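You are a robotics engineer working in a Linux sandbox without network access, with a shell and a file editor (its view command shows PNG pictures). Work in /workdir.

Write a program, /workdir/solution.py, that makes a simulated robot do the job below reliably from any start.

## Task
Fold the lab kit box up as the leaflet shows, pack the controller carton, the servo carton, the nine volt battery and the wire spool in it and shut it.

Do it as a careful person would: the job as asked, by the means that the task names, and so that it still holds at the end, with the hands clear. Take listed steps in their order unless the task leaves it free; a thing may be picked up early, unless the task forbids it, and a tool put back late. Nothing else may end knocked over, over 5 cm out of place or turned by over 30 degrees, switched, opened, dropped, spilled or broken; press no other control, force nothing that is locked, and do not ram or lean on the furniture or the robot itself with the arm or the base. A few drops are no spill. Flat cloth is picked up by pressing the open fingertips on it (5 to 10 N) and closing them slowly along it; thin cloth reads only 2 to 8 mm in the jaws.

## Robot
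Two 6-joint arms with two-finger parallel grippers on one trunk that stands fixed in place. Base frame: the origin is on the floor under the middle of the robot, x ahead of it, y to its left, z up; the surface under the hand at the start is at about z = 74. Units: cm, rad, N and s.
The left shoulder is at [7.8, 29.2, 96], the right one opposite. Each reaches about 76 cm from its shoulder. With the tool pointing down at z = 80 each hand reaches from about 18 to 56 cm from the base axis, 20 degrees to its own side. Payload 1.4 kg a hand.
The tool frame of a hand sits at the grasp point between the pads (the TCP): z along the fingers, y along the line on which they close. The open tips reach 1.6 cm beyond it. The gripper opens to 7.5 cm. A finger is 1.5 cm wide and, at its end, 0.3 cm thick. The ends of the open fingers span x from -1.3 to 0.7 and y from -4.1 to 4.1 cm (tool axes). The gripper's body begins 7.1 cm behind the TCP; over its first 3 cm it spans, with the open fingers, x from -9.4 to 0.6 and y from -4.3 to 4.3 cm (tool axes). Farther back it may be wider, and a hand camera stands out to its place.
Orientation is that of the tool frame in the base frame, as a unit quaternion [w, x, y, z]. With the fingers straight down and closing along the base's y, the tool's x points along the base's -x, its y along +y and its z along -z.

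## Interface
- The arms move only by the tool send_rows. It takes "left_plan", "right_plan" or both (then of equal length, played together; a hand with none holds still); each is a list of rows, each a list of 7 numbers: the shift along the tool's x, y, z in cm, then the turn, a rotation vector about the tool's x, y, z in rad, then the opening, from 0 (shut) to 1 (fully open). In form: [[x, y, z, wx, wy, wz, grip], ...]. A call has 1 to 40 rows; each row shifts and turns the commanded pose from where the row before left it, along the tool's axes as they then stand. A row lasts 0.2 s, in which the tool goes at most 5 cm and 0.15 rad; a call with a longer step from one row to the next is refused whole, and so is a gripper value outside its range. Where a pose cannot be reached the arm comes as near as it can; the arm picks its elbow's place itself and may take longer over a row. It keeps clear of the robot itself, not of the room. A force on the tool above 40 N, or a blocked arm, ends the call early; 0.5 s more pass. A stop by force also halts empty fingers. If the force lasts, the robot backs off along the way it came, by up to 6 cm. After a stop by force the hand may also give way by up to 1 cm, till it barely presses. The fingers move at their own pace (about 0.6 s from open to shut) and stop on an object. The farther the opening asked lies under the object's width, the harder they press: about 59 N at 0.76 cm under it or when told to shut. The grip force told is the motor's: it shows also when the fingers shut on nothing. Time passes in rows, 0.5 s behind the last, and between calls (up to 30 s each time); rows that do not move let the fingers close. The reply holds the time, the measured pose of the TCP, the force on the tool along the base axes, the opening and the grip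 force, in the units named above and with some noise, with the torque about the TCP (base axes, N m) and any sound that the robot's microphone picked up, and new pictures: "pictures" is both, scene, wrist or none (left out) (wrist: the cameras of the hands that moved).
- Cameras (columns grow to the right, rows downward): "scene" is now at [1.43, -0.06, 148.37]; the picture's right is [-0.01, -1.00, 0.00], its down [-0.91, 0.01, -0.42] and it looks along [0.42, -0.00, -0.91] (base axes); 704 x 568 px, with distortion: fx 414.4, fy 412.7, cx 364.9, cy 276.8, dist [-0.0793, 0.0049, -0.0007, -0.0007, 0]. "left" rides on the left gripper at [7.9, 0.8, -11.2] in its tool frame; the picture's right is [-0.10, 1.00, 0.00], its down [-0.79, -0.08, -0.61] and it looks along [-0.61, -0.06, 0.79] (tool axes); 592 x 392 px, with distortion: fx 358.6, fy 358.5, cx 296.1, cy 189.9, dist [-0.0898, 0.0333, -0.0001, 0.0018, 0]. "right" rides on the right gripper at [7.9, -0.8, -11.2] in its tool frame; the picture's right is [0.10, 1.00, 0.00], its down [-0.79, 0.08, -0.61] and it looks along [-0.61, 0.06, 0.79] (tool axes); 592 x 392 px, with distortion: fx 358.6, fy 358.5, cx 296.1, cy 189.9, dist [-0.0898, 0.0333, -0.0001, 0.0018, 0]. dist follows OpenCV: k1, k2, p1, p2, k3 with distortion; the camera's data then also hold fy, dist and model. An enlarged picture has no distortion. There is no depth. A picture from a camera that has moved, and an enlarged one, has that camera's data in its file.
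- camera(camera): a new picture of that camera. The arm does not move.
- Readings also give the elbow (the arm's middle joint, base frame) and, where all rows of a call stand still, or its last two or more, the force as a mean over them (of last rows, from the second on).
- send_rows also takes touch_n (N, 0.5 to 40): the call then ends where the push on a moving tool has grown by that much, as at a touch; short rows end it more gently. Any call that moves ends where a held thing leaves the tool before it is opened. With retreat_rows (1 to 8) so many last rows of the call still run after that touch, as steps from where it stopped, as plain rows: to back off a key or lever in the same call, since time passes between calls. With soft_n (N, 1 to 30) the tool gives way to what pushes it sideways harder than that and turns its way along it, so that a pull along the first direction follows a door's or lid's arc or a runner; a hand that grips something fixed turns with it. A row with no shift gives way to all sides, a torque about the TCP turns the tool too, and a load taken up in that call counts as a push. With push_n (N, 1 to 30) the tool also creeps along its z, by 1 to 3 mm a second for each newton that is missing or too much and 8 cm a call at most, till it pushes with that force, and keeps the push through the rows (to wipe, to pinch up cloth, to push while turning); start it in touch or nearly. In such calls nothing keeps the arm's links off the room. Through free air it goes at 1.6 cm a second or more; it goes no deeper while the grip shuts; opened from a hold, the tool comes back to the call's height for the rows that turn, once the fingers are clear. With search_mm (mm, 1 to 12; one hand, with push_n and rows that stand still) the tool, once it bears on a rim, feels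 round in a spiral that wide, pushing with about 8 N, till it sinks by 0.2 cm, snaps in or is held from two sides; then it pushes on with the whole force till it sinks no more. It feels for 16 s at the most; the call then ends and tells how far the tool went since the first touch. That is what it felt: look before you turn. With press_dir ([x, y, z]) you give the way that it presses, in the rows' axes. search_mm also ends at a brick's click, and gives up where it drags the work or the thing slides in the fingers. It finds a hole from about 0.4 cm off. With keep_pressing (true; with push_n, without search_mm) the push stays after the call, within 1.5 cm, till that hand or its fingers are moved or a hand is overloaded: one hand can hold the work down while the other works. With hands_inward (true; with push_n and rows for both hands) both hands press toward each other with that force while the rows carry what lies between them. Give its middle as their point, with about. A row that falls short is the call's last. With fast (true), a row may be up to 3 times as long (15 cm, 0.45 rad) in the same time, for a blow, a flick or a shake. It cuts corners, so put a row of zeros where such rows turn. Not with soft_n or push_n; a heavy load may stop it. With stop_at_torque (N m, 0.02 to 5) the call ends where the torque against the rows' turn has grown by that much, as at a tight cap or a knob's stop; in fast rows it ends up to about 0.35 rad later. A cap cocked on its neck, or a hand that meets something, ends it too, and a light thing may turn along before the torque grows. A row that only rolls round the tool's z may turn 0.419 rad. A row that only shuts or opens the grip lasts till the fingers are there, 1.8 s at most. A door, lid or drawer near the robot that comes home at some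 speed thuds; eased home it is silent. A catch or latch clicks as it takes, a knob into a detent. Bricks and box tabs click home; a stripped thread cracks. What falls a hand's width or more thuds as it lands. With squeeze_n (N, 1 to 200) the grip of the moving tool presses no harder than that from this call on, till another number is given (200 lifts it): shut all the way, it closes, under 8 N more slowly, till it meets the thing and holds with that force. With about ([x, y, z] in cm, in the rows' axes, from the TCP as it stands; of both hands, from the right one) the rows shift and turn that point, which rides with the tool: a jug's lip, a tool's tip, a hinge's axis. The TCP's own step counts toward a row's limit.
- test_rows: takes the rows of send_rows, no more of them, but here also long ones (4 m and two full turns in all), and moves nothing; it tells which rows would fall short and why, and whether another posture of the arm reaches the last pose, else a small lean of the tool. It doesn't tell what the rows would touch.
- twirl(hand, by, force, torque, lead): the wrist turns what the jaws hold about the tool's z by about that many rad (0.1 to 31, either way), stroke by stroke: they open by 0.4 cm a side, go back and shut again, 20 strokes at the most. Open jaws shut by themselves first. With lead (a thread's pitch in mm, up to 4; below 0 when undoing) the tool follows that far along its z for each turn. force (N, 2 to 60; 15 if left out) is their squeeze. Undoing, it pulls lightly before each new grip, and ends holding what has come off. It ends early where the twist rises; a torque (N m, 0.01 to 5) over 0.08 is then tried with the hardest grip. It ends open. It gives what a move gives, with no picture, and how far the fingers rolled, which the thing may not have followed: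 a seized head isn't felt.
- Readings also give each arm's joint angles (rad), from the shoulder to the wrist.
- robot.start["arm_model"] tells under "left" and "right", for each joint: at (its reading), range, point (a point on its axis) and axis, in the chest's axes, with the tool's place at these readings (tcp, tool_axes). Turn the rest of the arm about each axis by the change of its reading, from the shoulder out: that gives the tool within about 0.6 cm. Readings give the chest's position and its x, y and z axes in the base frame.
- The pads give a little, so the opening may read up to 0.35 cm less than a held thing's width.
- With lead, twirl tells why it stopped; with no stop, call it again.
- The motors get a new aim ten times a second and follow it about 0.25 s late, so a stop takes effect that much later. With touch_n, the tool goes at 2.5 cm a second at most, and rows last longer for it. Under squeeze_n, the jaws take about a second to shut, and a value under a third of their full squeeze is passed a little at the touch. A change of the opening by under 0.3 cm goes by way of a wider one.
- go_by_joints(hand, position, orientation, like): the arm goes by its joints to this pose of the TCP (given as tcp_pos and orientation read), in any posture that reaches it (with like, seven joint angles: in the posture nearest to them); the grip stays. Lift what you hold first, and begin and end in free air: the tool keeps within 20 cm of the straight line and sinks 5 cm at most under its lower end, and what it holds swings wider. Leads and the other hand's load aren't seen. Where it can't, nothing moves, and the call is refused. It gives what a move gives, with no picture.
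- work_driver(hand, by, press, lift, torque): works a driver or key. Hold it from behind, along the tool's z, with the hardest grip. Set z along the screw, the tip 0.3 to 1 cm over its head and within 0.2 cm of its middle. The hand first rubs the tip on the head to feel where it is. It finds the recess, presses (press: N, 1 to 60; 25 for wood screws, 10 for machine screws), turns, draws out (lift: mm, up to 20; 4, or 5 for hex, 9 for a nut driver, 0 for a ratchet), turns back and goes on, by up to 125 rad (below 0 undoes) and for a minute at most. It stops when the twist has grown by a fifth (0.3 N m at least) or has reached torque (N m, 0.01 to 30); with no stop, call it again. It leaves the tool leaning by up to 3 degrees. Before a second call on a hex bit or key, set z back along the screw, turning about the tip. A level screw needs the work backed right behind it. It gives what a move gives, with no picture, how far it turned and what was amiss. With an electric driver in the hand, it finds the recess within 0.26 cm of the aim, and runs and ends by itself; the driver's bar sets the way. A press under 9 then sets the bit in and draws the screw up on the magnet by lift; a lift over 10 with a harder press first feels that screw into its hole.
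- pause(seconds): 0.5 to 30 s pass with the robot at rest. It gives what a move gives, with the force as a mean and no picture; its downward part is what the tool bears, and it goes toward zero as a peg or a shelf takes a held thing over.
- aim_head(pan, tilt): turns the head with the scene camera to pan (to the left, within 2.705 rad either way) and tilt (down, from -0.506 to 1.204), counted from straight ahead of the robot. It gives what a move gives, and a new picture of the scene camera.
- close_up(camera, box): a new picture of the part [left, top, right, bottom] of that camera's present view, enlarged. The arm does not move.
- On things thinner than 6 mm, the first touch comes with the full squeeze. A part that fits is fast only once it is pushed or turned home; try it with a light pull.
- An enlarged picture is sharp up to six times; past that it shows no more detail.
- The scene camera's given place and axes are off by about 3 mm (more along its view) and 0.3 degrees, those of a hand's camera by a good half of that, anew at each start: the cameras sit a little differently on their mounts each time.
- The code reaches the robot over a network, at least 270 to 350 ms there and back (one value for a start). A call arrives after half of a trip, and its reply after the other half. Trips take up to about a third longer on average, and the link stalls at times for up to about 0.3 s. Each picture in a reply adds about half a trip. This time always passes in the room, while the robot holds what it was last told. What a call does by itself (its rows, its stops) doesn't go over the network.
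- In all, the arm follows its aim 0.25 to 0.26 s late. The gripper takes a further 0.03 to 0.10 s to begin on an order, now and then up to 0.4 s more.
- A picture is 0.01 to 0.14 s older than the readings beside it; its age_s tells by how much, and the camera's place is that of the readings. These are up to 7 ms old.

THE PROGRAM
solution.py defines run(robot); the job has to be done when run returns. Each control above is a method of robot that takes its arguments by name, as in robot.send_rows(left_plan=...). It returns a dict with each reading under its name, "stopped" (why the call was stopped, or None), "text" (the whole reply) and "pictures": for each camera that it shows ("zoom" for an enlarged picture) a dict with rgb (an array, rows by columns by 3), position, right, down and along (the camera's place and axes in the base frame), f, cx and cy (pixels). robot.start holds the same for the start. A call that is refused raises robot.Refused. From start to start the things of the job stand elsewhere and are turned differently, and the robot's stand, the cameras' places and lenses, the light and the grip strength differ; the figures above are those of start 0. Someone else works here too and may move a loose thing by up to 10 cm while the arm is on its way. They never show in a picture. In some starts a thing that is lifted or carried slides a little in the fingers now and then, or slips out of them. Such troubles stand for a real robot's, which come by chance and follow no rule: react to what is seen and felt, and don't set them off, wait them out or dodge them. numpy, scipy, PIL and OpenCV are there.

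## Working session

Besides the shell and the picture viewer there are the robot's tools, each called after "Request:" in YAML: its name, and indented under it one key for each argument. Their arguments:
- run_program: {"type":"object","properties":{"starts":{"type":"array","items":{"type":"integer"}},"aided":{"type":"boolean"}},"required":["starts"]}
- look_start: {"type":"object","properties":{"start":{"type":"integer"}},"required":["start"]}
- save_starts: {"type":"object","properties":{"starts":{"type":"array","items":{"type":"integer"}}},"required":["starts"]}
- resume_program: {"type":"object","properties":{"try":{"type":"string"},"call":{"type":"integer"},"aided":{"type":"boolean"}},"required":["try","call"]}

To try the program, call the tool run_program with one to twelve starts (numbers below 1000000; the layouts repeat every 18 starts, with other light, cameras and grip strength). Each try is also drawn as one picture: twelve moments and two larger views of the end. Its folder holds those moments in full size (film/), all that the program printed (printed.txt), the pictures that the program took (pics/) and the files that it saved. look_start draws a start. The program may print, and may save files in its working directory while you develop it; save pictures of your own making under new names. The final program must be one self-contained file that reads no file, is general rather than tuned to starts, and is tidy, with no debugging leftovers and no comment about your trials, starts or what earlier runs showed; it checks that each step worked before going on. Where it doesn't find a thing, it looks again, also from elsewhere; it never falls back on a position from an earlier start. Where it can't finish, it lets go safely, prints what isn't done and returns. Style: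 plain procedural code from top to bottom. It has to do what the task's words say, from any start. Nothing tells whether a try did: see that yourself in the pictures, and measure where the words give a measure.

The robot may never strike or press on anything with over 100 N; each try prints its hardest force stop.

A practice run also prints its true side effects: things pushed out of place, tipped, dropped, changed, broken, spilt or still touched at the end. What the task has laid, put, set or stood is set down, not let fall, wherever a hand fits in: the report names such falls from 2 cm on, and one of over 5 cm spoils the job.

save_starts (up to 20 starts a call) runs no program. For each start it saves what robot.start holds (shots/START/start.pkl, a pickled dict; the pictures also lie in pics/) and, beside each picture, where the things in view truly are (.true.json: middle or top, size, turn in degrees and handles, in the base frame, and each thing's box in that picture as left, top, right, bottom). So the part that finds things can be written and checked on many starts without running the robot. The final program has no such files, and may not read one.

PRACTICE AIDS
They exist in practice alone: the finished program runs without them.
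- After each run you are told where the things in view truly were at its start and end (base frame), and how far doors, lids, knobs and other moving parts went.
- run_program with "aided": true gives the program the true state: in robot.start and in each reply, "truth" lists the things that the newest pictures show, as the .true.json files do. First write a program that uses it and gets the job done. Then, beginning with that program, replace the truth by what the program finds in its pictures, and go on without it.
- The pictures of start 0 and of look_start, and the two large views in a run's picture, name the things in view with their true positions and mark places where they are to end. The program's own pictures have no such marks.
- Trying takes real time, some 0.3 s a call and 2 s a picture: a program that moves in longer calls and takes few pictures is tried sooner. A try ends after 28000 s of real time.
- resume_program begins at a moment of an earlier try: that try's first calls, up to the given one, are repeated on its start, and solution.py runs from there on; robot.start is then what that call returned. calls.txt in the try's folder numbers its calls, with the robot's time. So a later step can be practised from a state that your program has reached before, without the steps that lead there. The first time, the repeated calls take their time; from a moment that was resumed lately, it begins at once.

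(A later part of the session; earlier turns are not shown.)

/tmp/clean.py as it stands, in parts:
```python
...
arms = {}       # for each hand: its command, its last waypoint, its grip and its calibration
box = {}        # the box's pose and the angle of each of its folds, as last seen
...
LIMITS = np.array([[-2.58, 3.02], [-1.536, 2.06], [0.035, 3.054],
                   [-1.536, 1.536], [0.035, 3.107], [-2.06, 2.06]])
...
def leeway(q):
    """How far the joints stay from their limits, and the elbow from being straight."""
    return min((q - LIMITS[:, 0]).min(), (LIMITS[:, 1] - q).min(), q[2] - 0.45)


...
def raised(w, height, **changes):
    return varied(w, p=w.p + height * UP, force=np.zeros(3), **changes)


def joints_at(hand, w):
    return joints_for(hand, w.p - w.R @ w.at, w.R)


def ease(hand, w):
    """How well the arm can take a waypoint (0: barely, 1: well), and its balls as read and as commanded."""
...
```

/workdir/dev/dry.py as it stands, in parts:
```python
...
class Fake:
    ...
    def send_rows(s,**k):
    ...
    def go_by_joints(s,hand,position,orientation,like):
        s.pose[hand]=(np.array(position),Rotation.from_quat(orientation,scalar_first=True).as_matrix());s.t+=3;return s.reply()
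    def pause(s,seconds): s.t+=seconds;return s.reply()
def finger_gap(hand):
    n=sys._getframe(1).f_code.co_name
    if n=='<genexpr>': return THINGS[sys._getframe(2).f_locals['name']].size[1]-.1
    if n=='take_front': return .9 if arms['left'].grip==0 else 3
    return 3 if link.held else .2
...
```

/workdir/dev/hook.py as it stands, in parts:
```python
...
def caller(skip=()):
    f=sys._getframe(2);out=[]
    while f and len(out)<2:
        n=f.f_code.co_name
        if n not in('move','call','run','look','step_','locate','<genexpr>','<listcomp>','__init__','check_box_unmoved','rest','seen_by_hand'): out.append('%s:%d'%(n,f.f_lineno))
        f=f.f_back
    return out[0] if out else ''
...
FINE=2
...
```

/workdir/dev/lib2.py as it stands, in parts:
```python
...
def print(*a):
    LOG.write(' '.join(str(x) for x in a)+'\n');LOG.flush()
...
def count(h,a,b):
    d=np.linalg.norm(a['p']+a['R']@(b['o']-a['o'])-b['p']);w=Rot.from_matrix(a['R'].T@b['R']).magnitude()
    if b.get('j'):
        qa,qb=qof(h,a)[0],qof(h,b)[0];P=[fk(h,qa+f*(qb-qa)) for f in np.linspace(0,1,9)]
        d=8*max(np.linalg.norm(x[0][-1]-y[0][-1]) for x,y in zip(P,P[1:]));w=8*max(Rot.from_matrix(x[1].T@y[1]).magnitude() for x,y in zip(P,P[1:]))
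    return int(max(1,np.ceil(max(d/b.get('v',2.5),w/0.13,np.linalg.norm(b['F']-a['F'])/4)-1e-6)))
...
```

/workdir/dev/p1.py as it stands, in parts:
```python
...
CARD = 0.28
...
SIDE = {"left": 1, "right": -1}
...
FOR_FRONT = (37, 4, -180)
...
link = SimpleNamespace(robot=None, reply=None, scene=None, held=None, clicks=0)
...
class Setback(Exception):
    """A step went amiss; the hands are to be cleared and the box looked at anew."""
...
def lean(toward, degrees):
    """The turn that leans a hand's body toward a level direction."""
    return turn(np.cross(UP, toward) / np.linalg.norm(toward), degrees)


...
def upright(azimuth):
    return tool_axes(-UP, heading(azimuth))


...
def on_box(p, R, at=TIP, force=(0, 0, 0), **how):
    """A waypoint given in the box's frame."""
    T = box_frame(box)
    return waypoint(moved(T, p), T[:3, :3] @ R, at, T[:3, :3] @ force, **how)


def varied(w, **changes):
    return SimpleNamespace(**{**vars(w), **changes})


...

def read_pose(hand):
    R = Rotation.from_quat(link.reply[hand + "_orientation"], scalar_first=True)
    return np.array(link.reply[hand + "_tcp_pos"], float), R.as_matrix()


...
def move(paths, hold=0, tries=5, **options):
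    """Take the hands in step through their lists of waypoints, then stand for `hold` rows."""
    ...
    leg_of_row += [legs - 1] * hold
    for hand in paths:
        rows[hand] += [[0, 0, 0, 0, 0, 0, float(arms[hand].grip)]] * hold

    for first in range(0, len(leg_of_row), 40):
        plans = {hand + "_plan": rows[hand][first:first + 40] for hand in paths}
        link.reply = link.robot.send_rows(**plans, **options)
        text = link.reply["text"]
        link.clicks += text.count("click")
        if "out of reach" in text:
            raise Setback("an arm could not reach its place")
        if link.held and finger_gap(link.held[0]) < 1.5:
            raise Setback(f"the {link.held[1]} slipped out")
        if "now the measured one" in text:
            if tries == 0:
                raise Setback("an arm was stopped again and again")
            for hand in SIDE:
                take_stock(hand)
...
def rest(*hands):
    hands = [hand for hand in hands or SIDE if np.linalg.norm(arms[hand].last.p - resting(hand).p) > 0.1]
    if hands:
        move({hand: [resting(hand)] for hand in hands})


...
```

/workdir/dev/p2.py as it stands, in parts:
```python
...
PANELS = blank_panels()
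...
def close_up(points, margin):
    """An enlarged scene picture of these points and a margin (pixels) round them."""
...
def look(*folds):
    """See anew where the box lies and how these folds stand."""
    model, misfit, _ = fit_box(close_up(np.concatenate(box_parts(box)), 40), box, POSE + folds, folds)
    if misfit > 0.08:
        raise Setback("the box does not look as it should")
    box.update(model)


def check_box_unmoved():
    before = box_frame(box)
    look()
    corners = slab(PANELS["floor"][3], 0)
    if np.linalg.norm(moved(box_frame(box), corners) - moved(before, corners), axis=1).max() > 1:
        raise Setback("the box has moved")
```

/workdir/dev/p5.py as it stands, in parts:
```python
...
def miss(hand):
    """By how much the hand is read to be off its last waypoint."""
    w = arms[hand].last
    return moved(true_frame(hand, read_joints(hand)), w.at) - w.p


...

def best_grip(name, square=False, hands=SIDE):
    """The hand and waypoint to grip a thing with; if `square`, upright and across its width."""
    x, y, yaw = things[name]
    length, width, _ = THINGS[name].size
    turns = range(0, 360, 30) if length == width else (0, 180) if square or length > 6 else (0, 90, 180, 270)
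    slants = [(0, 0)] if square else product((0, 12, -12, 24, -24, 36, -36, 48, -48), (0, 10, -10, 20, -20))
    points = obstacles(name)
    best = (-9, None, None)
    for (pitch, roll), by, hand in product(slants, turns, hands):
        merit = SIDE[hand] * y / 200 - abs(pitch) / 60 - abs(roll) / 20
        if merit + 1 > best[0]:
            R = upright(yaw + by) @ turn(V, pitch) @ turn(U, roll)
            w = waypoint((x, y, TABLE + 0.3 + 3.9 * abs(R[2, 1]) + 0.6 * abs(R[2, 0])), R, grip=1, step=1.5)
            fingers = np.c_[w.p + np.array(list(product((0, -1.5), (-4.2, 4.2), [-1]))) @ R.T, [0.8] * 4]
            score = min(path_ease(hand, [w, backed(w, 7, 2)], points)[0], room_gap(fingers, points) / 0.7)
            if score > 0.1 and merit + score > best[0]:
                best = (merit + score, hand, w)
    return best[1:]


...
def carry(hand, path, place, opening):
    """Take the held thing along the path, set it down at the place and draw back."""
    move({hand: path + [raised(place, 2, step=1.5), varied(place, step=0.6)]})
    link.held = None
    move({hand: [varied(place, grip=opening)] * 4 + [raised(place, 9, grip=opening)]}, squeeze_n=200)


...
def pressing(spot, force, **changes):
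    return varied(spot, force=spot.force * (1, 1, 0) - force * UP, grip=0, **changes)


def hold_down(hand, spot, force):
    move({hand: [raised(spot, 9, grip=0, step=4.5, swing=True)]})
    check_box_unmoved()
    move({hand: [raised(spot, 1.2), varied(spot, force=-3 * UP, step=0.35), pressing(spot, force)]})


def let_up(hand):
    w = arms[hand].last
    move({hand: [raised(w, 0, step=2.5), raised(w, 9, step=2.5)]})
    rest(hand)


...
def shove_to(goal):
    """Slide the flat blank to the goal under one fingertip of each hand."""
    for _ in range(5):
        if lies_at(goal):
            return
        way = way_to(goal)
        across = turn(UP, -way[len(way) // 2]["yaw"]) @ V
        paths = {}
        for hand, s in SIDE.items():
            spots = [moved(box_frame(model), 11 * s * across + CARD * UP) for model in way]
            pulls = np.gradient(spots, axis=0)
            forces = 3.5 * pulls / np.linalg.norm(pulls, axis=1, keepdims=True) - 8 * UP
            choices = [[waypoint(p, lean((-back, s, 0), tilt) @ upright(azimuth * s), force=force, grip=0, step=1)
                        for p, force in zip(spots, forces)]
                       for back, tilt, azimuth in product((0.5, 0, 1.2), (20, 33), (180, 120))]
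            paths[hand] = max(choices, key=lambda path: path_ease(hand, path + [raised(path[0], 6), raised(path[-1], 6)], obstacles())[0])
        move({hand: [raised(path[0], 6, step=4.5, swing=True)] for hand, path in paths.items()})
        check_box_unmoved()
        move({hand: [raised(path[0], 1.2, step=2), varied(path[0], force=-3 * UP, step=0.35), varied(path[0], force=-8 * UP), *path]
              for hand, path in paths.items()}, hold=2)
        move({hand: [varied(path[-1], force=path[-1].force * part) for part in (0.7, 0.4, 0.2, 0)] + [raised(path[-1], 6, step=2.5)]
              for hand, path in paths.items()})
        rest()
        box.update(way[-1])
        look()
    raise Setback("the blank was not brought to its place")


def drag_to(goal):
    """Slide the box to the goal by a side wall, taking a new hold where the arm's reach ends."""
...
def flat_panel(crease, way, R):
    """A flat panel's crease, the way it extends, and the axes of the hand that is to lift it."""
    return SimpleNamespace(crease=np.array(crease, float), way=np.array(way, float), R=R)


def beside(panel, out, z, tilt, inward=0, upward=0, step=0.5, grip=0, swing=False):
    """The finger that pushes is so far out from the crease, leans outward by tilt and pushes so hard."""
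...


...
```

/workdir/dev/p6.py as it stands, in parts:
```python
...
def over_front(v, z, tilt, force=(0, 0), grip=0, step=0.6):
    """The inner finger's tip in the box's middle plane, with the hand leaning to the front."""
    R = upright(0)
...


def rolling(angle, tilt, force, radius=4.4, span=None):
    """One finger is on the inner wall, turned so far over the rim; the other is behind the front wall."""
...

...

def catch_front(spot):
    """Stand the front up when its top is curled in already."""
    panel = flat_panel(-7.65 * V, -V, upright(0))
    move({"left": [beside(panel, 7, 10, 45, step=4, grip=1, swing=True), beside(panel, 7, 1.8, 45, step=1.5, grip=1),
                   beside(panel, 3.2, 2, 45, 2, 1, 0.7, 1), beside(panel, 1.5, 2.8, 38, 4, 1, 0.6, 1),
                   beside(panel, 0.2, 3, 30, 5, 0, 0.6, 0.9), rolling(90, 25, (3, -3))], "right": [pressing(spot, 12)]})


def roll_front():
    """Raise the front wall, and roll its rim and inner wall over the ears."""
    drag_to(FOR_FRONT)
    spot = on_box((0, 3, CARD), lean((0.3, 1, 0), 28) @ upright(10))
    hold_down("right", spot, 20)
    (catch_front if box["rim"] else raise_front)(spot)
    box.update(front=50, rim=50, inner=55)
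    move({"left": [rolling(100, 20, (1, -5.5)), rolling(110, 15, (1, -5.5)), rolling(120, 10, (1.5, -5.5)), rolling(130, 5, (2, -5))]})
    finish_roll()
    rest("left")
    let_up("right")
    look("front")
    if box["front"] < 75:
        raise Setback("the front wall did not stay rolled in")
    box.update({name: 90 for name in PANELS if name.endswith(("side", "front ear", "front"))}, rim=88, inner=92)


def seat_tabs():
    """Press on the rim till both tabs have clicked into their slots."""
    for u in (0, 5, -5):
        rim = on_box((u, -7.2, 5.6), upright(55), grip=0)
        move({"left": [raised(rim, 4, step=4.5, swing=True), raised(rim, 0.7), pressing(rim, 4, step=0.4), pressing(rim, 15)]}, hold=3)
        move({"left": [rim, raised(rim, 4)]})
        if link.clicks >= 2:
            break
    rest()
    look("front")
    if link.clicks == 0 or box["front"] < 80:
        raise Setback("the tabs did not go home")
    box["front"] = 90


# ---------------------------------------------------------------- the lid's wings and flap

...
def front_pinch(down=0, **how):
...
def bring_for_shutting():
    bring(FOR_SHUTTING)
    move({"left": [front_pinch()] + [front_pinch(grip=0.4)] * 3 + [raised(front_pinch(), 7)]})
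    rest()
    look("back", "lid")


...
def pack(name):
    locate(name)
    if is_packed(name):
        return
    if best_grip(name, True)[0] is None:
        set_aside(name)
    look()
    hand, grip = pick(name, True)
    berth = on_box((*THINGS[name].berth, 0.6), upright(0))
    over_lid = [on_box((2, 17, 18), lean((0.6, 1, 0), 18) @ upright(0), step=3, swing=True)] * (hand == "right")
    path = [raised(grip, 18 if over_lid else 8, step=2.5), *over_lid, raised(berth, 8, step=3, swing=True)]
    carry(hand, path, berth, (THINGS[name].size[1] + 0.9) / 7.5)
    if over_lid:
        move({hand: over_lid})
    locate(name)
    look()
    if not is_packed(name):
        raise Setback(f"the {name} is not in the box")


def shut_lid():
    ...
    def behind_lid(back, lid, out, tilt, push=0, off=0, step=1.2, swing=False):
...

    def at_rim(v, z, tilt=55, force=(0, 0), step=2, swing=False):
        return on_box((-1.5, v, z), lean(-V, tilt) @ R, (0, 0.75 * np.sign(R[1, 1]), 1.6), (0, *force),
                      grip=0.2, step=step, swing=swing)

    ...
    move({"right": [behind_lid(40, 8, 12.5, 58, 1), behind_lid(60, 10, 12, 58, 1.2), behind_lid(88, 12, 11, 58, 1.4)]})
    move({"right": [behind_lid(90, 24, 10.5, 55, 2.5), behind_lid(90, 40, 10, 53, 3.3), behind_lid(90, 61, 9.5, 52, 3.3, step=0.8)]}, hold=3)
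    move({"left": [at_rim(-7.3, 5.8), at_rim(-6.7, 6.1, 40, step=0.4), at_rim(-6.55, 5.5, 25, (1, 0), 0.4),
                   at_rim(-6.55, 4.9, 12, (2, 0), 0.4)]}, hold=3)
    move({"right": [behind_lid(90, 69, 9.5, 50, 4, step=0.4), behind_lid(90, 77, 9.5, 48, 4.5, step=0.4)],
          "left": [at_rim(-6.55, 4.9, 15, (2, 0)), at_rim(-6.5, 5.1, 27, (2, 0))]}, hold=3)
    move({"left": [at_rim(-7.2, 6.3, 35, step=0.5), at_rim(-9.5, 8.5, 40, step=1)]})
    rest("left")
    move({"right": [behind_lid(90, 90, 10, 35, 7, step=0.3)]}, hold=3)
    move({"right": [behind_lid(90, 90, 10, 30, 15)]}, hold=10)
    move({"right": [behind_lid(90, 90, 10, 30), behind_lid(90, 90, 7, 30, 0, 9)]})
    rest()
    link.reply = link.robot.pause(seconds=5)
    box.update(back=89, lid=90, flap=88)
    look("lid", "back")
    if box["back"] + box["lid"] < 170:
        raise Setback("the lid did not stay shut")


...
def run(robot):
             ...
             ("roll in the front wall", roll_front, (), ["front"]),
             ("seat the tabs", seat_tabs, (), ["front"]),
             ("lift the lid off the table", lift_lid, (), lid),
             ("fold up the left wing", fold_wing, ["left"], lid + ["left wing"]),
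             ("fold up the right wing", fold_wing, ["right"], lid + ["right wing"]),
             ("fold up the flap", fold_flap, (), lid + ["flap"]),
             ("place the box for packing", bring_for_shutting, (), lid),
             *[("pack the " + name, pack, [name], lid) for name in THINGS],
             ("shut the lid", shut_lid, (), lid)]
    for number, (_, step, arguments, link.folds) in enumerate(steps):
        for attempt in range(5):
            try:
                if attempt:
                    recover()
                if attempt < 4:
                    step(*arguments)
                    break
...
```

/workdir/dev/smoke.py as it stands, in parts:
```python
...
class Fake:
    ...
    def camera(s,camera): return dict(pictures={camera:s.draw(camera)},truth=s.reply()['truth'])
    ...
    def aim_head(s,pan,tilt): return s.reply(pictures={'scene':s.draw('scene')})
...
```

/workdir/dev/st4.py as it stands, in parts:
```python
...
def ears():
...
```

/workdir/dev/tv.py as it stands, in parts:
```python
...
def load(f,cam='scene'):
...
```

```bash
cd /workdir; sed -n 60,224p dev/p2.py; sed -n 1,45p dev/p1.py; grep -n "link.robot\." dev/p*.py | cut -c1-150
```

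```text
def twist(x):
    return rigid(Rotation.from_rotvec(x[3:]).as_matrix(), x[:3])


def as_view(picture, camera):
    """A picture without distortion, with the camera's pose as told and as calibrated."""
    K = np.array([[picture["f"], 0, picture["cx"]], [0, picture.get("fy", picture["f"]), picture["cy"]], [0, 0, 1]])
    rgb = np.asarray(picture["rgb"])
    if "dist" in picture:
        rgb = cv2.undistort(rgb, K, np.array(picture["dist"], float))
    axes = Rotation.from_matrix(np.c_[picture["right"], picture["down"], picture["along"]])
    view = SimpleNamespace(rgb=rgb, K=K, camera=camera, told=rigid(axes.as_matrix(), picture["position"]))
    if camera in SIDE:
        view.q = read_joints(camera) - PLAY * arms[camera].drift
        view.told = np.linalg.inv(tool_frame(camera, read_joints(camera))) @ view.told
    view.pose = camera_pose(view)
    return view


def camera_pose(view):
    pose = view.told @ twist(mounts[view.camera])
    return true_frame(view.camera, view.q) @ pose if view.camera in SIDE else pose


def shoot(camera):
    return as_view(link.robot.camera(camera=camera)["pictures"][camera], camera)


def project(view, points):
    seen = (np.asarray(points) - view.pose[:3, 3]) @ view.pose[:3, :3] @ view.K.T
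    return seen[..., :2] / np.maximum(seen[..., 2:], 1)


def on_level(view, pixel, z):
    ray = view.pose[:3, :3] @ np.linalg.solve(view.K, np.r_[pixel, 1])
    return view.pose[:3, 3] + ray * (z - view.pose[2, 3]) / ray[2]


def close_up(points, margin):
    """An enlarged scene picture of these points and a margin (pixels) round them."""
    pixels = project(link.scene, points)
    limit = link.scene.rgb.shape[1::-1]
    corners = np.r_[np.clip(pixels.min(axis=0) - margin, 0, np.subtract(limit, 40)),
                    np.clip(pixels.max(axis=0) + margin, 40, limit)]
    reply = link.robot.close_up(camera="scene", box=corners.astype(int).tolist())
    return as_view(reply["pictures"]["zoom"], "scene")


def from_above(view, image, middle, half, cell, z):
    """The image laid out on the level z: rows run along x, columns along y."""
    steps = np.arange(-half, half + cell / 2, cell)
    x, y = np.meshgrid(middle[0] + steps, middle[1] + steps, indexing="ij")
    pixels = project(view, np.dstack([x, y, np.full_like(x, z)])).astype(np.float32)
    return cv2.remap(image, pixels[..., 0], pixels[..., 1], cv2.INTER_LINEAR)


def colours(view):
    """Logs of the picture's red, green and blue, counted from the pale table's."""
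    logs = np.log(cv2.GaussianBlur(view.rgb.astype(np.float32), (0, 0), 0.8) + 3)
    sample = logs[::4, ::4].reshape(-1, 3)
    warmth = sample[:, 0] - sample[:, 2]
    lit = sample[:, 1] > np.percentile(sample[:, 1], 90) - 0.45
    pale = lit & (warmth < np.percentile(warmth[lit], 15) + 0.2)
    return logs - np.median(sample[pale], axis=0)


def grown(mask, pixels):
    return cv2.dilate(mask.astype(np.uint8), np.ones((2 * pixels + 1,) * 2)) > 0


def card_map(view):
    """How much each pixel is card (0 to 1), and whether the picture can tell there."""
    logs = colours(view)
    warmth = logs[..., 0] - logs[..., 2]
    brown = (warmth > 0.25) & (logs[..., 1] > -1)
    card = np.clip((warmth / np.median(warmth[brown] if brown.any() else 0.5) - 0.15) / 0.45, 0, 1)
    dark = (logs[..., 1] < -0.6) & (card < 0.7) | (logs[..., 1] < -1.4) | (logs[..., 0] - logs[..., 1] < -0.3)
    hidden = grown(~grown(~dark, 2), 4)
    if view.camera == "scene":
        cover = np.zeros(card.shape, np.uint8)
        in_view = [ball for hand in SIDE for ball in balls(hand, read_joints(hand))[7:]]
        for *centre, radius in in_view + [(x, y, TABLE + 2, 3.5) for x, y, _ in things.values()]:
            size = view.K[0, 0] * (radius + 0.5) / np.linalg.norm(centre - view.pose[:3, 3])
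            cv2.circle(cover, np.clip(project(view, centre), -1e4, 1e4).astype(int).tolist(), int(size), 1, -1)
        hidden |= cover > 0
    return card, (~hidden).astype(np.float32)


def outline_image(view, parts, shrink=1):
    """How much of each pixel, in a picture shrunk so many times, the convex parts cover."""
    height, width = np.array(view.rgb.shape[:2]) // shrink
    canvas = np.zeros((4 * height, 4 * width), np.uint8)
    for part in parts:
        corners = ((project(view, part) + 0.5) * 4 / shrink - 0.5) * 8
        cv2.fillConvexPoly(canvas, cv2.convexHull(np.clip(corners, -2e5, 2e5).astype(np.int32)), 255, shift=3)
    return cv2.resize(canvas, (width, height), interpolation=cv2.INTER_AREA).astype(np.float32) / 255


# ---------------------------------------------------------------- finding the box

def find_box(view, model):
    """The model moved to where it best covers the card, of all places and turns on the table."""
    card, known = card_map(view)
    middle, half, cell = np.array([45, 0]), 70, 0.5
    table = from_above(view, (2 * card - 1) * known, middle, half, cell, TABLE)
    eye = view.pose[:3, 3]
    tries = []
    for yaw in range(-180, 180, 5):
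        shape = np.zeros((141, 141), np.float32)
        for part in box_parts({**model, "yaw": yaw}):
            cast = eye + (part - eye) * (TABLE - eye[2]) / (part[:, 2:] - eye[2]) - (model["x"], model["y"], 0)
            cv2.fillConvexPoly(shape, cv2.convexHull(np.round(cast[:, 1::-1] / cell + 70).astype(np.int32)), 1)
        _, score, _, place = cv2.minMaxLoc(cv2.matchTemplate(table, shape / shape.sum(), cv2.TM_CCORR))
        tries.append((score, *(middle - half + cell * (np.array(place[::-1]) + 70)), yaw))
    score, *pose = max(tries)
    return {**model, **dict(zip(POSE, pose))} if score > 0.4 else None


def fit_box(view, guess, free, scanned=()):
    """Adjust the free numbers of the model till its outline covers the card in the view.

    The angles named in `scanned` are first tried over their whole range. Returns the model,
    the share of it that is not borne out, and how firmly the view fixes each free number.
    """
    size = np.array(view.rgb.shape[1::-1]) // 2
    card, known = (cv2.resize(m[:2 * size[1], :2 * size[0]], size, interpolation=cv2.INTER_AREA)
                   for m in card_map(view))
    model = dict(guess)
    unit = np.array([0.1 if name in ("x", "y", "z") else 1.0 if name in PANELS else 0.4 for name in free])

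    def misfit(changes, blur=0):
        wrong = (outline_image(view, box_parts({**model, **changes}), 2) - card) * known
        return cv2.GaussianBlur(wrong, (0, 0), blur).ravel() if blur else wrong

    for blur in (12, 12, 12, 6, 6, 6, 3, 3, 1.5, 1.5, 1, 1):
        if blur == 6 or blur == 3:
            for name in scanned:
                model[name] = min(guess[name] + np.arange(-120, 61, 8), key=lambda angle: (
                    abs(misfit({name: angle})).sum() + 1.5 * abs(angle - guess[name])))
        steps = unit * max(1, blur / 2)
        J = np.stack([misfit({name: model[name] + h}, blur) - misfit({name: model[name] - h}, blur)
                      for name, h in zip(free, steps)], axis=1) / (2 * steps)
        firmness = J.T @ J
        pull = np.diag([0.01 * (name in PANELS) + 1e-3 for name in free]) / blur
        for name, change in zip(free, np.linalg.solve(firmness + pull, J.T @ misfit({}, blur))):
            model[name] -= change
    shape = outline_image(view, box_parts(model), 2) * known
    rim = cv2.dilate(shape, np.ones((13, 13)))
    return model, (abs(misfit({})) * rim).sum() / max(shape.sum(), 1), firmness


def look(*folds):
    """See anew where the box lies and how these folds stand."""
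    model, misfit, _ = fit_box(close_up(np.concatenate(box_parts(box)), 40), box, POSE + folds, folds)
    if misfit > 0.08:
        raise Setback("the box does not look as it should")
    box.update(model)


def check_box_unmoved():
    before = box_frame(box)
    look()
    corners = slab(PANELS["floor"][3], 0)
    if np.linalg.norm(moved(box_frame(box), corners) - moved(before, corners), axis=1).max() > 1:
        raise Setback("the box has moved")
"""Fold the lab kit box as its leaflet shows, pack the four things in it and shut it.

Units are cm, N and degrees; joint angles are in rad. The box's own frame has its origin under
the middle of the floor, u toward the right side wall, v toward the lid and z up.
"""
import re
from itertools import product
from types import SimpleNamespace

import cv2
import numpy as np
from scipy.optimize import least_squares
from scipy.spatial.transform import Rotation

TABLE = 74.0
CARD = 0.28
U, V, UP = np.eye(3)
SIDE = {"left": 1, "right": -1}
OTHER = {"left": "right", "right": "left"}

# Where the box is brought (x, y, yaw) so that the arms can reach what is to be folded.
FOR_SIDES = (40, 0, -90)
FOR_FRONT = (37, 4, -180)
FOR_WING = {"left": (42, 10, -200), "right": (44, 10, -190)}
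FOR_FLAP = (39, 7, -182)
FOR_SHUTTING = (39, 4, -186)

link = SimpleNamespace(robot=None, reply=None, scene=None, held=None, clicks=0)
arms = {}       # for each hand: its command, its last waypoint, its grip and its calibration
box = {}        # the box's pose and the angle of each of its folds, as last seen
things = {}     # for each thing to pack: x, y and yaw, as last seen
mounts = {}     # for each camera: how it sits off its given place


class Setback(Exception):
    """A step went amiss; the hands are to be cleared and the box looked at anew."""


# ---------------------------------------------------------------- geometry

def spin(axis, rad):
    x, y, z = axis
    c, s = np.cos(rad), np.sin(rad)
    k = 1 - c
    return np.array([[c + x * x * k, x * y * k - z * s, x * z * k + y * s],
dev/p1.py:336:        link.reply = link.robot.send_rows(**plans, **options)
dev/p1.py:370:        link.reply = link.robot.go_by_joints(
dev/p1.py:374:    except link.robot.Refused:
dev/p2.py:85:    return as_view(link.robot.camera(camera=camera)["pictures"][camera], camera)
dev/p2.py:104:    reply = link.robot.close_up(camera="scene", box=corners.astype(int).tolist())
dev/p3.py:72:        link.reply = link.robot.aim_head(pan=pan, tilt=tilt)
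dev/p6.py:318:    link.reply = link.robot.pause(seconds=5)
```

```bash
cd /workdir; for s in 0 1 3 4 5 6 11; do echo "== $s: $(grep -c LOOK runs/066_start$s/log.txt) looks, max misfit $(grep LOOK runs/066_start$s/log.txt | sed -E 's/.*misfit ([0-9.]+).*/\1/' | sort -n | tail -3 | tr '\n' ' ')"; grep "LOOK BAD" runs/066_start$s/log.txt | cut -c1-140; done; grep -h "NOTE" runs/066_start*/log.txt | sed -E 's/^ *[0-9]+ +[0-9]+ +//; s/row [0-9]+/row N/' | cut -c1-130 | sort | uniq -c | sort -rn | head -20
cd dev; python3 - <<'E'
import pickle,sys
exec(open('/tmp/clean.py').read())
for s,n in ((0,340),(10,326),(4,355)):
    d=pickle.load(open(f'../runs/066_start{s}/mv_{n}.pkl','rb'))
    box.update(d['box'])
    for h,a in d['arms'].items(): arms[h]=SimpleNamespace(**dict(a,last=SimpleNamespace(**a['last'])))
    w=arms['right'].last
    for dz in (0,-3,-6,-9):
        q=joints_at('right',raised(w,dz));print(s,dz,np.round(q,2),round(leeway(q),2),round(ease('right',raised(w,dz))[0],2))
print(LIMITS.T)
E
```

```text
== 0: 54 looks, max misfit 0.018 0.018 0.020 
== 1: 43 looks, max misfit 0.020 0.029 0.030 
== 3: 49 looks, max misfit 0.018 0.018 0.021 
== 4: 50 looks, max misfit 0.017 0.017 0.017 
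110  309 LOOK BAD misfit 0.009 err [-0.1 -0.1 -0.5] ls 9/4 lfe -32/0 lbe -2/0?  cpu 8.5 | 
== 5: 51 looks, max misfit 0.022 0.023 0.024 
127  383 LOOK BAD misfit 0.010 err [ 0.1 -0.2 -0.4] rs 4/4 rfe -37/0 rbe -1/0?  cpu 6.5 | 
== 6: 29 looks, max misfit 0.017 0.018 0.019 
== 11: 45 looks, max misfit 0.018 0.020 0.020 
      9 NOTE finish_roll:1640 stopped in row N (left hand): the held thing left the tool; the commanded pose is now the measured one
      4 NOTE finish_roll:1647 heard: click, click
      3 NOTE seat_tabs:1259 heard: click, click
      2 NOTE shut_lid:1447 stopped in row N (left hand): the held thing left the tool; the commanded pose is now the measured one
      1 NOTE scoop_side:1102 stopped in row N (left hand): the force on the tool passed its limit at 40 N (the readings are from after the
      1 NOTE roll_front:1247 stopped in row N (right hand): the force on the tool passed its limit at 40 N (the readings are from after th
      1 NOTE pry_side:1657 stopped in row N (left hand): the force on the tool passed its limit at 40 N (the readings are from after the s
0 0 [0.64 1.31 0.24 1.64 1.57 0.75] -0.21 -1.21
0 -3 [0.64 1.26 0.46 1.47 1.57 0.75] 0.01 0.11
0 -6 [0.64 1.25 0.6  1.34 1.57 0.75] 0.15 1.27
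0 -9 [0.64 1.28 0.67 1.25 1.57 0.75] 0.22 1.84
10 0 [0.63 1.31 0.24 1.64 1.56 0.68] -0.21 -1.21
10 -3 [0.64 1.24 0.51 1.45 1.56 0.68] 0.06 0.49
10 -6 [0.64 1.24 0.63 1.33 1.56 0.68] 0.18 1.5
10 -9 [0.64 1.27 0.69 1.23 1.56 0.68] 0.24 2.02
4 0 [0.65 1.08 0.7  1.34 1.55 0.79] 0.2 1.63
4 -3 [0.65 1.09 0.8  1.23 1.55 0.79] 0.31 2.57
4 -6 [0.65 1.11 0.87 1.13 1.55 0.79] 0.4 3.36
4 -9 [0.65 1.15 0.91 1.05 1.55 0.79] 0.46 2.79
[[-2.58  -1.536  0.035 -1.536  0.035 -2.06 ]
 [ 3.02   2.06   3.054  1.536  3.107  2.06 ]]
```

```bash
cd /workdir/dev; mkdir -p old/v066; cp p?.py old/v066/; python3 - <<'E'
import re
def sub(f,a,b,n=1):
    s=open(f).read();assert s.count(a)>=1,(f,a);assert n==0 or s.count(a)==n,(f,a,s.count(a));open(f,'w').write(s.replace(a,b))
# p1/p2: count clicks in every reply
sub('p1.py','''def read_pose(hand):''','''def ask(control, **arguments):
    """Call one of the robot's controls, and count the clicks that it heard."""
    reply = getattr(link.robot, control)(**arguments)
    link.clicks += reply.get("text", "").count("click")
    return reply


def read_pose(hand):''')
sub('p1.py','link.reply = link.robot.send_rows(**plans, **options)','link.reply = ask("send_rows", **plans, **options)')
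sub('p1.py','        link.clicks += text.count("click")\n','')
sub('p1.py','''link.robot.go_by_joints(
            hand=hand,''','''ask(
            "go_by_joints", hand=hand,''')
sub('p2.py','link.robot.camera(camera=camera)','ask("camera", camera=camera)')
sub('p2.py','link.robot.close_up(camera="scene"','ask("close_up", camera="scene"')
sub('p3.py','link.robot.aim_head(pan','ask("aim_head", pan')
sub('p6.py','link.robot.pause(seconds=5)','ask("pause", seconds=5)')
# p5
sub('p5.py','''def best_grip(''','''def above(hand, w, height, **changes):
    """The waypoint raised, and leaning toward the shoulder where the arm's reach asks for it."""
    inward = (8, 29 * SIDE[hand], 0) - w.p * (1, 1, 0)
    choices = [raised(w, height, R=lean(inward, tilt) @ w.R, **changes) for tilt in (0, 6, 12, 18)]
    return next((choice for choice in choices if ease(hand, choice)[0] > 0.5), choices[0])


def best_grip(''')
sub('p5.py','[raised(place, 9, grip=opening)]','[above(hand, place, 9, grip=opening)]')
sub('p5.py','''        move({hand: [varied(path[-1], force=path[-1].force * part) for part in (0.7, 0.4, 0.2, 0)] + [raised(path[-1], 6, step=2.5)]
              for hand, path in paths.items()})
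''','''        for _ in range(3):
            move({hand: [varied(arm.last, force=arm.last.force - np.clip(miss(hand), -1.5, 1.5) * (1.2, 1.2, 0))]
                  for hand, arm in arms.items()}, hold=2)
        move({hand: [varied(arm.last, force=arm.last.force * part) for part in (0.7, 0.4, 0.2, 0)] + [raised(arm.last, 6, step=2.5)]
              for hand, arm in arms.items()})
''')
sub('p5.py','forces = 3.5 * pulls','forces = 4 * pulls')
# p6
s=open('p6.py').read()
a=s.index('def catch_front');b=s.index('# ---------------------------------------------------------------- the lid')
s=s[:a]+'''def catch_front(spot):
    """Stand the front up when its top is curled in already."""
    panel = flat_panel(-7.65 * V, -V, upright(0))
    move({"left": [beside(panel, 7, 10, 45, step=4, grip=1, swing=True), beside(panel, 7, 1.8, 45, step=1.5, grip=1),
                   beside(panel, 3.2, 2, 45, 2, 1, 0.7, 1), beside(panel, 1.5, 2.8, 38, 4, 1, 0.6, 1),
                   beside(panel, 0.2, 3, 30, 5, 0, 0.6, 0.9), rolling(70, 25, (3, 0), 4.4)], "right": [pressing(spot, 12)]})
    move({"left": [rolling(angle, 22, (3, -1), radius) for angle, radius in ((75, 4), (80, 3.6), (90, 3.3))]})


def latch_front():
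    """Pinch the rolled wall shut, then press down and ease the pinch, so that the tabs slide over their slots."""
    pinch = over_front(-7.3, 1.5, 0)
    move({"left": [pinch]}, hold=4)
    if finger_gap("left") < 2:
        move({"left": [pressing(pinch, 10)]}, hold=4)
        for squeeze in (20, 10, 6, 4):
            move({"left": [pressing(pinch, 10)]}, hold=5, squeeze_n=squeeze)
        move({"left": [pinch]})
    released = varied(pinch, grip=min(1, (finger_gap("left") + 1.8) / 7.5))
    move({"left": [released] * 4 + [raised(released, 7.5, step=2)]}, squeeze_n=200)
    rest("left")


def roll_front():
    """Raise the front wall, and roll its rim and inner wall over the ears."""
    drag_to(FOR_FRONT)
    spot = on_box((0, 3, CARD), lean((0.3, 1, 0), 28) @ upright(10))
    hold_down("right", spot, 20)
    lift, radius = (catch_front, 3.3) if box["rim"] else (raise_front, 4.4)
    lift(spot)
    box.update(front=50, rim=50, inner=55)
    move({"left": [rolling(*stage, radius) for stage in (
        (100, 20, (1, -5.5)), (110, 15, (1, -5.5)), (120, 10, (1.5, -5.5)), (130, 5, (2, -5)))]})
    move({"left": [rolling(angle, 0, (2, -down), radius) for angle, down in ((140, 5), (150, 3))]})
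    move({"left": [rolling(angle, 0, (2, -down), radius) for angle, down in ((160, 1), (170, 0))]})
    latch_front()
    let_up("right")
    look("front")
    if box["front"] < 75:
        raise Setback("the front wall did not stay rolled in")
    box.update({name: 90 for name in PANELS if name.endswith(("side", "front ear", "front"))}, rim=88, inner=92)


def press_rim(u):
    rim = on_box((u, -7.2, 5.6), upright(55), grip=0)
    move({"left": [raised(rim, 4, step=4.5, swing=True), raised(rim, 0.7), pressing(rim, 4, step=0.4), pressing(rim, 20)]}, hold=3)
    move({"left": [rim, raised(rim, 4)]})


def seat_tabs():
    """Press on the rim till the tabs have clicked into their slots."""
    for _ in range(3):
        if box["front"] < 75:
            box.update(rim=50, inner=55)
            roll_front()
        press_rim(0)
        if link.clicks == 0:
            move({"left": [over_front(-6, 9, 0, grip=0.35, step=2), over_front(-6, 1.5, 0, grip=0.35, step=1)]})
            latch_front()
        rest()
        look("front")
        if link.clicks and box["front"] > 80:
            box["front"] = 90
            return
    raise Setback("the tabs did not go home")


'''+s[b:]
open('p6.py','w').write(s)
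sub('p6.py','''[raised(front_pinch(), 7)]})
    rest()''','''[raised(front_pinch(), 7)]})
    press_rim(0)
    rest()''')
sub('p6.py','''path = [raised(grip, 18 if over_lid else 8, step=2.5), *over_lid, raised(berth, 8, step=3, swing=True)]''','''path = [above(hand, grip, 18 if over_lid else 8, step=2.5), *over_lid, above(hand, berth, 8, step=3, swing=True)]''')
s=open('p6.py').read()
a=s.index('    def at_rim(');b=s.index('    move({"right": [behind_lid(90, 90, 10, 35, 7')
s=s[:a]+'''    def at_rim(v, z, tilt=55, force=(0, 0), step=2, grip=0.2, swing=False):
        return on_box((-1.5, v, z), lean(-V, tilt) @ R, (0, 3.75 * grip * np.sign(R[1, 1]), 1.6), (0, *force),
                      grip=grip, step=step, swing=swing)

    def push_lid(*stages):
        move({"right": [behind_lid(max(back, far), min(max(lid, farther), 61), *how) for far, farther, *how in stages]}, hold=1)

    move({"left": [at_rim(-7.4, 9, step=4, swing=True)]})
    check_box_unmoved()
    move({"left": [at_rim(-7.4, 6.6), at_rim(-7.4, 5.6, 55, (0, -3), 0.35), at_rim(-7.4, 5.6, 55, (0, -10)), at_rim(-7.4, 5.6, 55, (2, -12))]})
    move({"right": [behind_lid(back, lid, 22, 20, step=3, swing=True), behind_lid(back, lid, 18, 58, 0, 2.5, 2.5),
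                    behind_lid(back, lid, 13, 60, 0, 0.9, 1.5)]})
    push_lid((40, 8, 12.5, 58, 1), (60, 10, 12, 58, 1.2), (88, 12, 11, 58, 1.4))
    push_lid((90, 24, 10.5, 55, 2.5), (90, 40, 10, 53, 3.3), (90, 61, 9.5, 52, 3.3, 0, 0.8))
    move({"left": [at_rim(-7.3, 5.8), at_rim(-6.7, 6.1, 40, step=0.4), at_rim(-6.55, 5.5, 25, (1, 0), 0.4, 0.26),
                   at_rim(-6.55, 4.9, 12, (2, 0), 0.4, 0.32)]}, hold=3)
    move({"right": [behind_lid(90, 69, 9.5, 50, 4, step=0.4), behind_lid(90, 77, 9.5, 48, 4.5, step=0.4)],
          "left": [at_rim(-6.55, 4.9, 15, (2, 0), grip=0.32), at_rim(-6.5, 5.1, 27, (2, 0), grip=0.38)]}, hold=3)
    move({"left": [at_rim(-7, 6.3, 32, step=0.5, grip=0.38), at_rim(-9.5, 9, 40, step=1, grip=0.38)]})
    rest("left")
'''+s[b:]
s=s.replace('''    look("lid", "back")
    if box["back"] + box["lid"] < 170:''','''    look("lid", "back", "flap")
    if box["back"] + box["lid"] < 170:''').replace('("shut the lid", shut_lid, (), lid)]','("shut the lid", shut_lid, (), lid + ["flap"])]')
open('p6.py','w').write(s)
E
grep -n "^def lean" -A6 p1.py; cat mk.sh; ./mk.sh >/dev/null; SHORT=1 python3 dry.py 0 6 10 2>&1 | tail -20
```

```text
58:def lean(toward, degrees):
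59-    """The turn that leans a hand's body toward a level direction."""
60-    return turn(np.cross(UP, toward) / np.linalg.norm(toward), degrees)
61-
62-
63-def tool_axes(fingers, camera):
64-    """Tool axes with the fingers along one direction and the camera toward the other."""
#!/bin/bash
cd /workdir/dev; cat p1.py p2.py p3.py p4.py p5.py p6.py > /tmp/clean.py; cat /tmp/clean.py "$@" > ../solution.py; python3 -m py_compile ../solution.py; wc -l ../solution.py; date
== layout 0
   sim 316 s, 84 calls, cpu 21
   ! ask:249<pick:907 l leaflet -1.36
   ! ask:249<pick:909 l leaflet -1.36
   ! ask:249<carry:919 l leaflet -0.37
== layout 6
   sim 313 s, 84 calls, cpu 22
   ! ask:249<carry:919 l leaflet -0.70
== layout 10
   sim 293 s, 77 calls, cpu 19
   ! ask:249<carry:919 l leaflet -1.60
```

```bash
cd /workdir/dev; grep -n "leaflet\|_getframe\|co_name" dry.py | cut -c1-220; sed -i "s/not in('move','call',/not in('ask','move','call',/" hook.py; cp /tmp/clean.py /tmp/new.py; (cd old/v066; cat p1.py p2.py p3.py p4.py p5.py p6.py > /tmp/clean.py; echo "def finish_roll(): pass" >> /tmp/clean.py); SHORT=1 python3 dry.py 0 10 2>&1 | tail; cp /tmp/new.py /tmp/clean.py; sed -n 917,921p /tmp/clean.py
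```

```text
7:    f=sys._getframe(1);out=[]
9:        n=f.f_code.co_name
40:                    if lf<0: s.note(h[0]+' leaflet',lf)
58:    n=sys._getframe(1).f_code.co_name
59:    if n=='<genexpr>': return THINGS[sys._getframe(2).f_locals['name']].size[1]-.1
83:        if g<.5: link.robot.note('box on leaflet',g)
84:    if V_ and sys._getframe(1).f_code.co_name=='drag_to': print('   slide',hand,np.array([way[0][k] for k in POSE]),np.array([way[-1][k] for k in POSE]))
== layout 0
   sim 311 s, 81 calls, cpu 19
   ! pick:894<set_aside:945 l leaflet -1.36
   ! pick:896<set_aside:945 l leaflet -1.36
   ! carry:906<carry:69 l leaflet -0.37
== layout 10
   sim 293 s, 77 calls, cpu 17
   ! carry:906<carry:69 l leaflet -1.60
def carry(hand, path, place, opening):
    """Take the held thing along the path, set it down at the place and draw back."""
    move({hand: path + [raised(place, 2, step=1.5), varied(place, step=0.6)]})
    link.held = None
    move({hand: [varied(place, grip=opening)] * 4 + [above(hand, place, 9, grip=opening)]}, squeeze_n=200)
```

```bash
cd /workdir/dev; sed -i "s/^\(.*\)if n not in(/\1if n not in('ask',/; s/not in ('move'/not in ('ask','move'/" dry.py; sed -n 7,12p dry.py; python3 dry.py 7 2>&1 | tail -12; echo "OVERRIDE=False" > /tmp/x.py; cat >> /tmp/x.py <<'E'
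_latch=latch_front
def latch_front():
    global FINE;FINE=.5
    try:_latch()
    finally: FINE=2
E
./mk.sh hook.py /tmp/x.py
```

```text
    f=sys._getframe(1);out=[]
    while f:
        n=f.f_code.co_name
        if n not in('ask','move','note','send_rows','where','run','<module>','go','check','<lambda>','carry2'): out.append('%s:%d'%(n,f.f_lineno))
        f=f.f_back
    return '<'.join(out[:2])
== layout 7
the front wall did not stay rolled in
   sim 537 s, 137 calls, cpu 22
   ! latch_front:1265<roll_front:1281 l obst ball2 -0.57
1689 ../solution.py
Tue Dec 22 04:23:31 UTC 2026
```

```bash
cd /workdir/dev; sed -n 52,100p dry.py | cut -c1-200
```

```text
        return s.reply()
    force={h:np.zeros(3) for h in SIDE}
    def go_by_joints(s,hand,position,orientation,like):
        s.pose[hand]=(np.array(position),Rotation.from_quat(orientation,scalar_first=True).as_matrix());s.t+=3;return s.reply()
    def pause(s,seconds): s.t+=seconds;return s.reply()
def finger_gap(hand):
    n=sys._getframe(1).f_code.co_name
    if n=='<genexpr>': return THINGS[sys._getframe(2).f_locals['name']].size[1]-.1
    if n=='take_front': return .9 if arms['left'].grip==0 else 3
    return 3 if link.held else .2
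def miss(h): return np.zeros(3)
def look(*f): link.robot.t+=2
def locate(name): rest();link.robot.t+=2;return True
def seen_by_hand(h,name): return things[name].copy()
carry0=carry
def carry(hand,path,place,opening):
    name=link.held[1];g=arms[hand].last;M=place.R@g.R.T;old=things[name].copy()
    carry0(hand,path,place,opening)
    things[name]=np.r_[place.p[:2],wrap(things[name][2]+np.degrees(np.arctan2(M[1,0],M[0,0])))]
    if V_: print('   carry',name,hand,old,'->',things[name],'tilt %.0f'%np.degrees(np.arccos(-g.R[2,2])))
slide0=slide
def slide(hand,pinch,way):
    for m in way:
        P=np.concatenate([filled(p) for p in box_parts(m)]);P=P[P[:,2]<TABLE+2.3]
        for n,pose in things.items():
            g=gap_to(P,filled(thing_parts(n,*pose)[0][::2],4))
            if g<1.5: link.robot.note('sweeps '+n,g)
        P=np.concatenate([filled(p) for p in box_parts(m)])
        g=np.hypot(np.maximum(P[:,0]-15.1,0),np.maximum(P[:,2]-85.2,0)).min()
        if g<.5: link.robot.note('box on plate',g)
        g=np.hypot(np.maximum(50-P[:,0],0),np.maximum(30-P[:,1],0)).min()
        if g<.5: link.robot.note('box on leaflet',g)
    if V_ and sys._getframe(1).f_code.co_name=='drag_to': print('   slide',hand,np.array([way[0][k] for k in POSE]),np.array([way[-1][k] for k in POSE]))
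    slide0(hand,pinch,way)
def calibrate():
    T={t['name']:t for t in json.load(open('/workdir/shots/%d/pics/000_scene.true.json'%N))['things']}
    b=T['lab kit box'];box.update(x=b['centre'][0],y=b['centre'][1],yaw=b['yaw'])
    for n in THINGS:
        if n in T: things[n]=np.r_[T[n]['centre'][:2],T[n]['yaw']]
        else:
            for c in('left','right'):
                for t in json.load(open('/workdir/shots/%d/pics/000_%s.true.json'%(N,c)))['things']:
                    if t['name']==n: things[n]=np.r_[t['centre'][:2],t['yaw']]
        if n not in things: things[n]=np.array([30.,-44,0]);print('   (made up',n,')')
    link.scene=as_view(link.robot.start['pictures']['scene'],'scene');link.scene.rgb=np.full_like(link.scene.rgb,180)
    for hand in SIDE:
        for w in viewpoints(hand): move({hand:[w]},hold=1)
        rest(hand)
def recover(): raise SystemExit
```

```bash
cd /workdir/dev; python3 - <<'E'
s=open('dry.py').read()
s=s.replace("def look(*f): link.robot.t+=2","def look(*f):\n    link.robot.t+=2\n    if 'front' in f and box['rim']: box['front']=90;link.clicks=2")
open('dry.py','w').write(s)
E
python3 dry.py 7 2>&1 | tail -12
```

```text
== layout 7
The box is folded, packed and shut.
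   sim 916 s, 232 calls, cpu 36
   ! latch_front:1265<roll_front:1281 l obst ball2 -0.57
   ! fold_wing:1397 r obst ball2 -0.37
   ! fold_flap:1419 r obst ball9 -0.04
```

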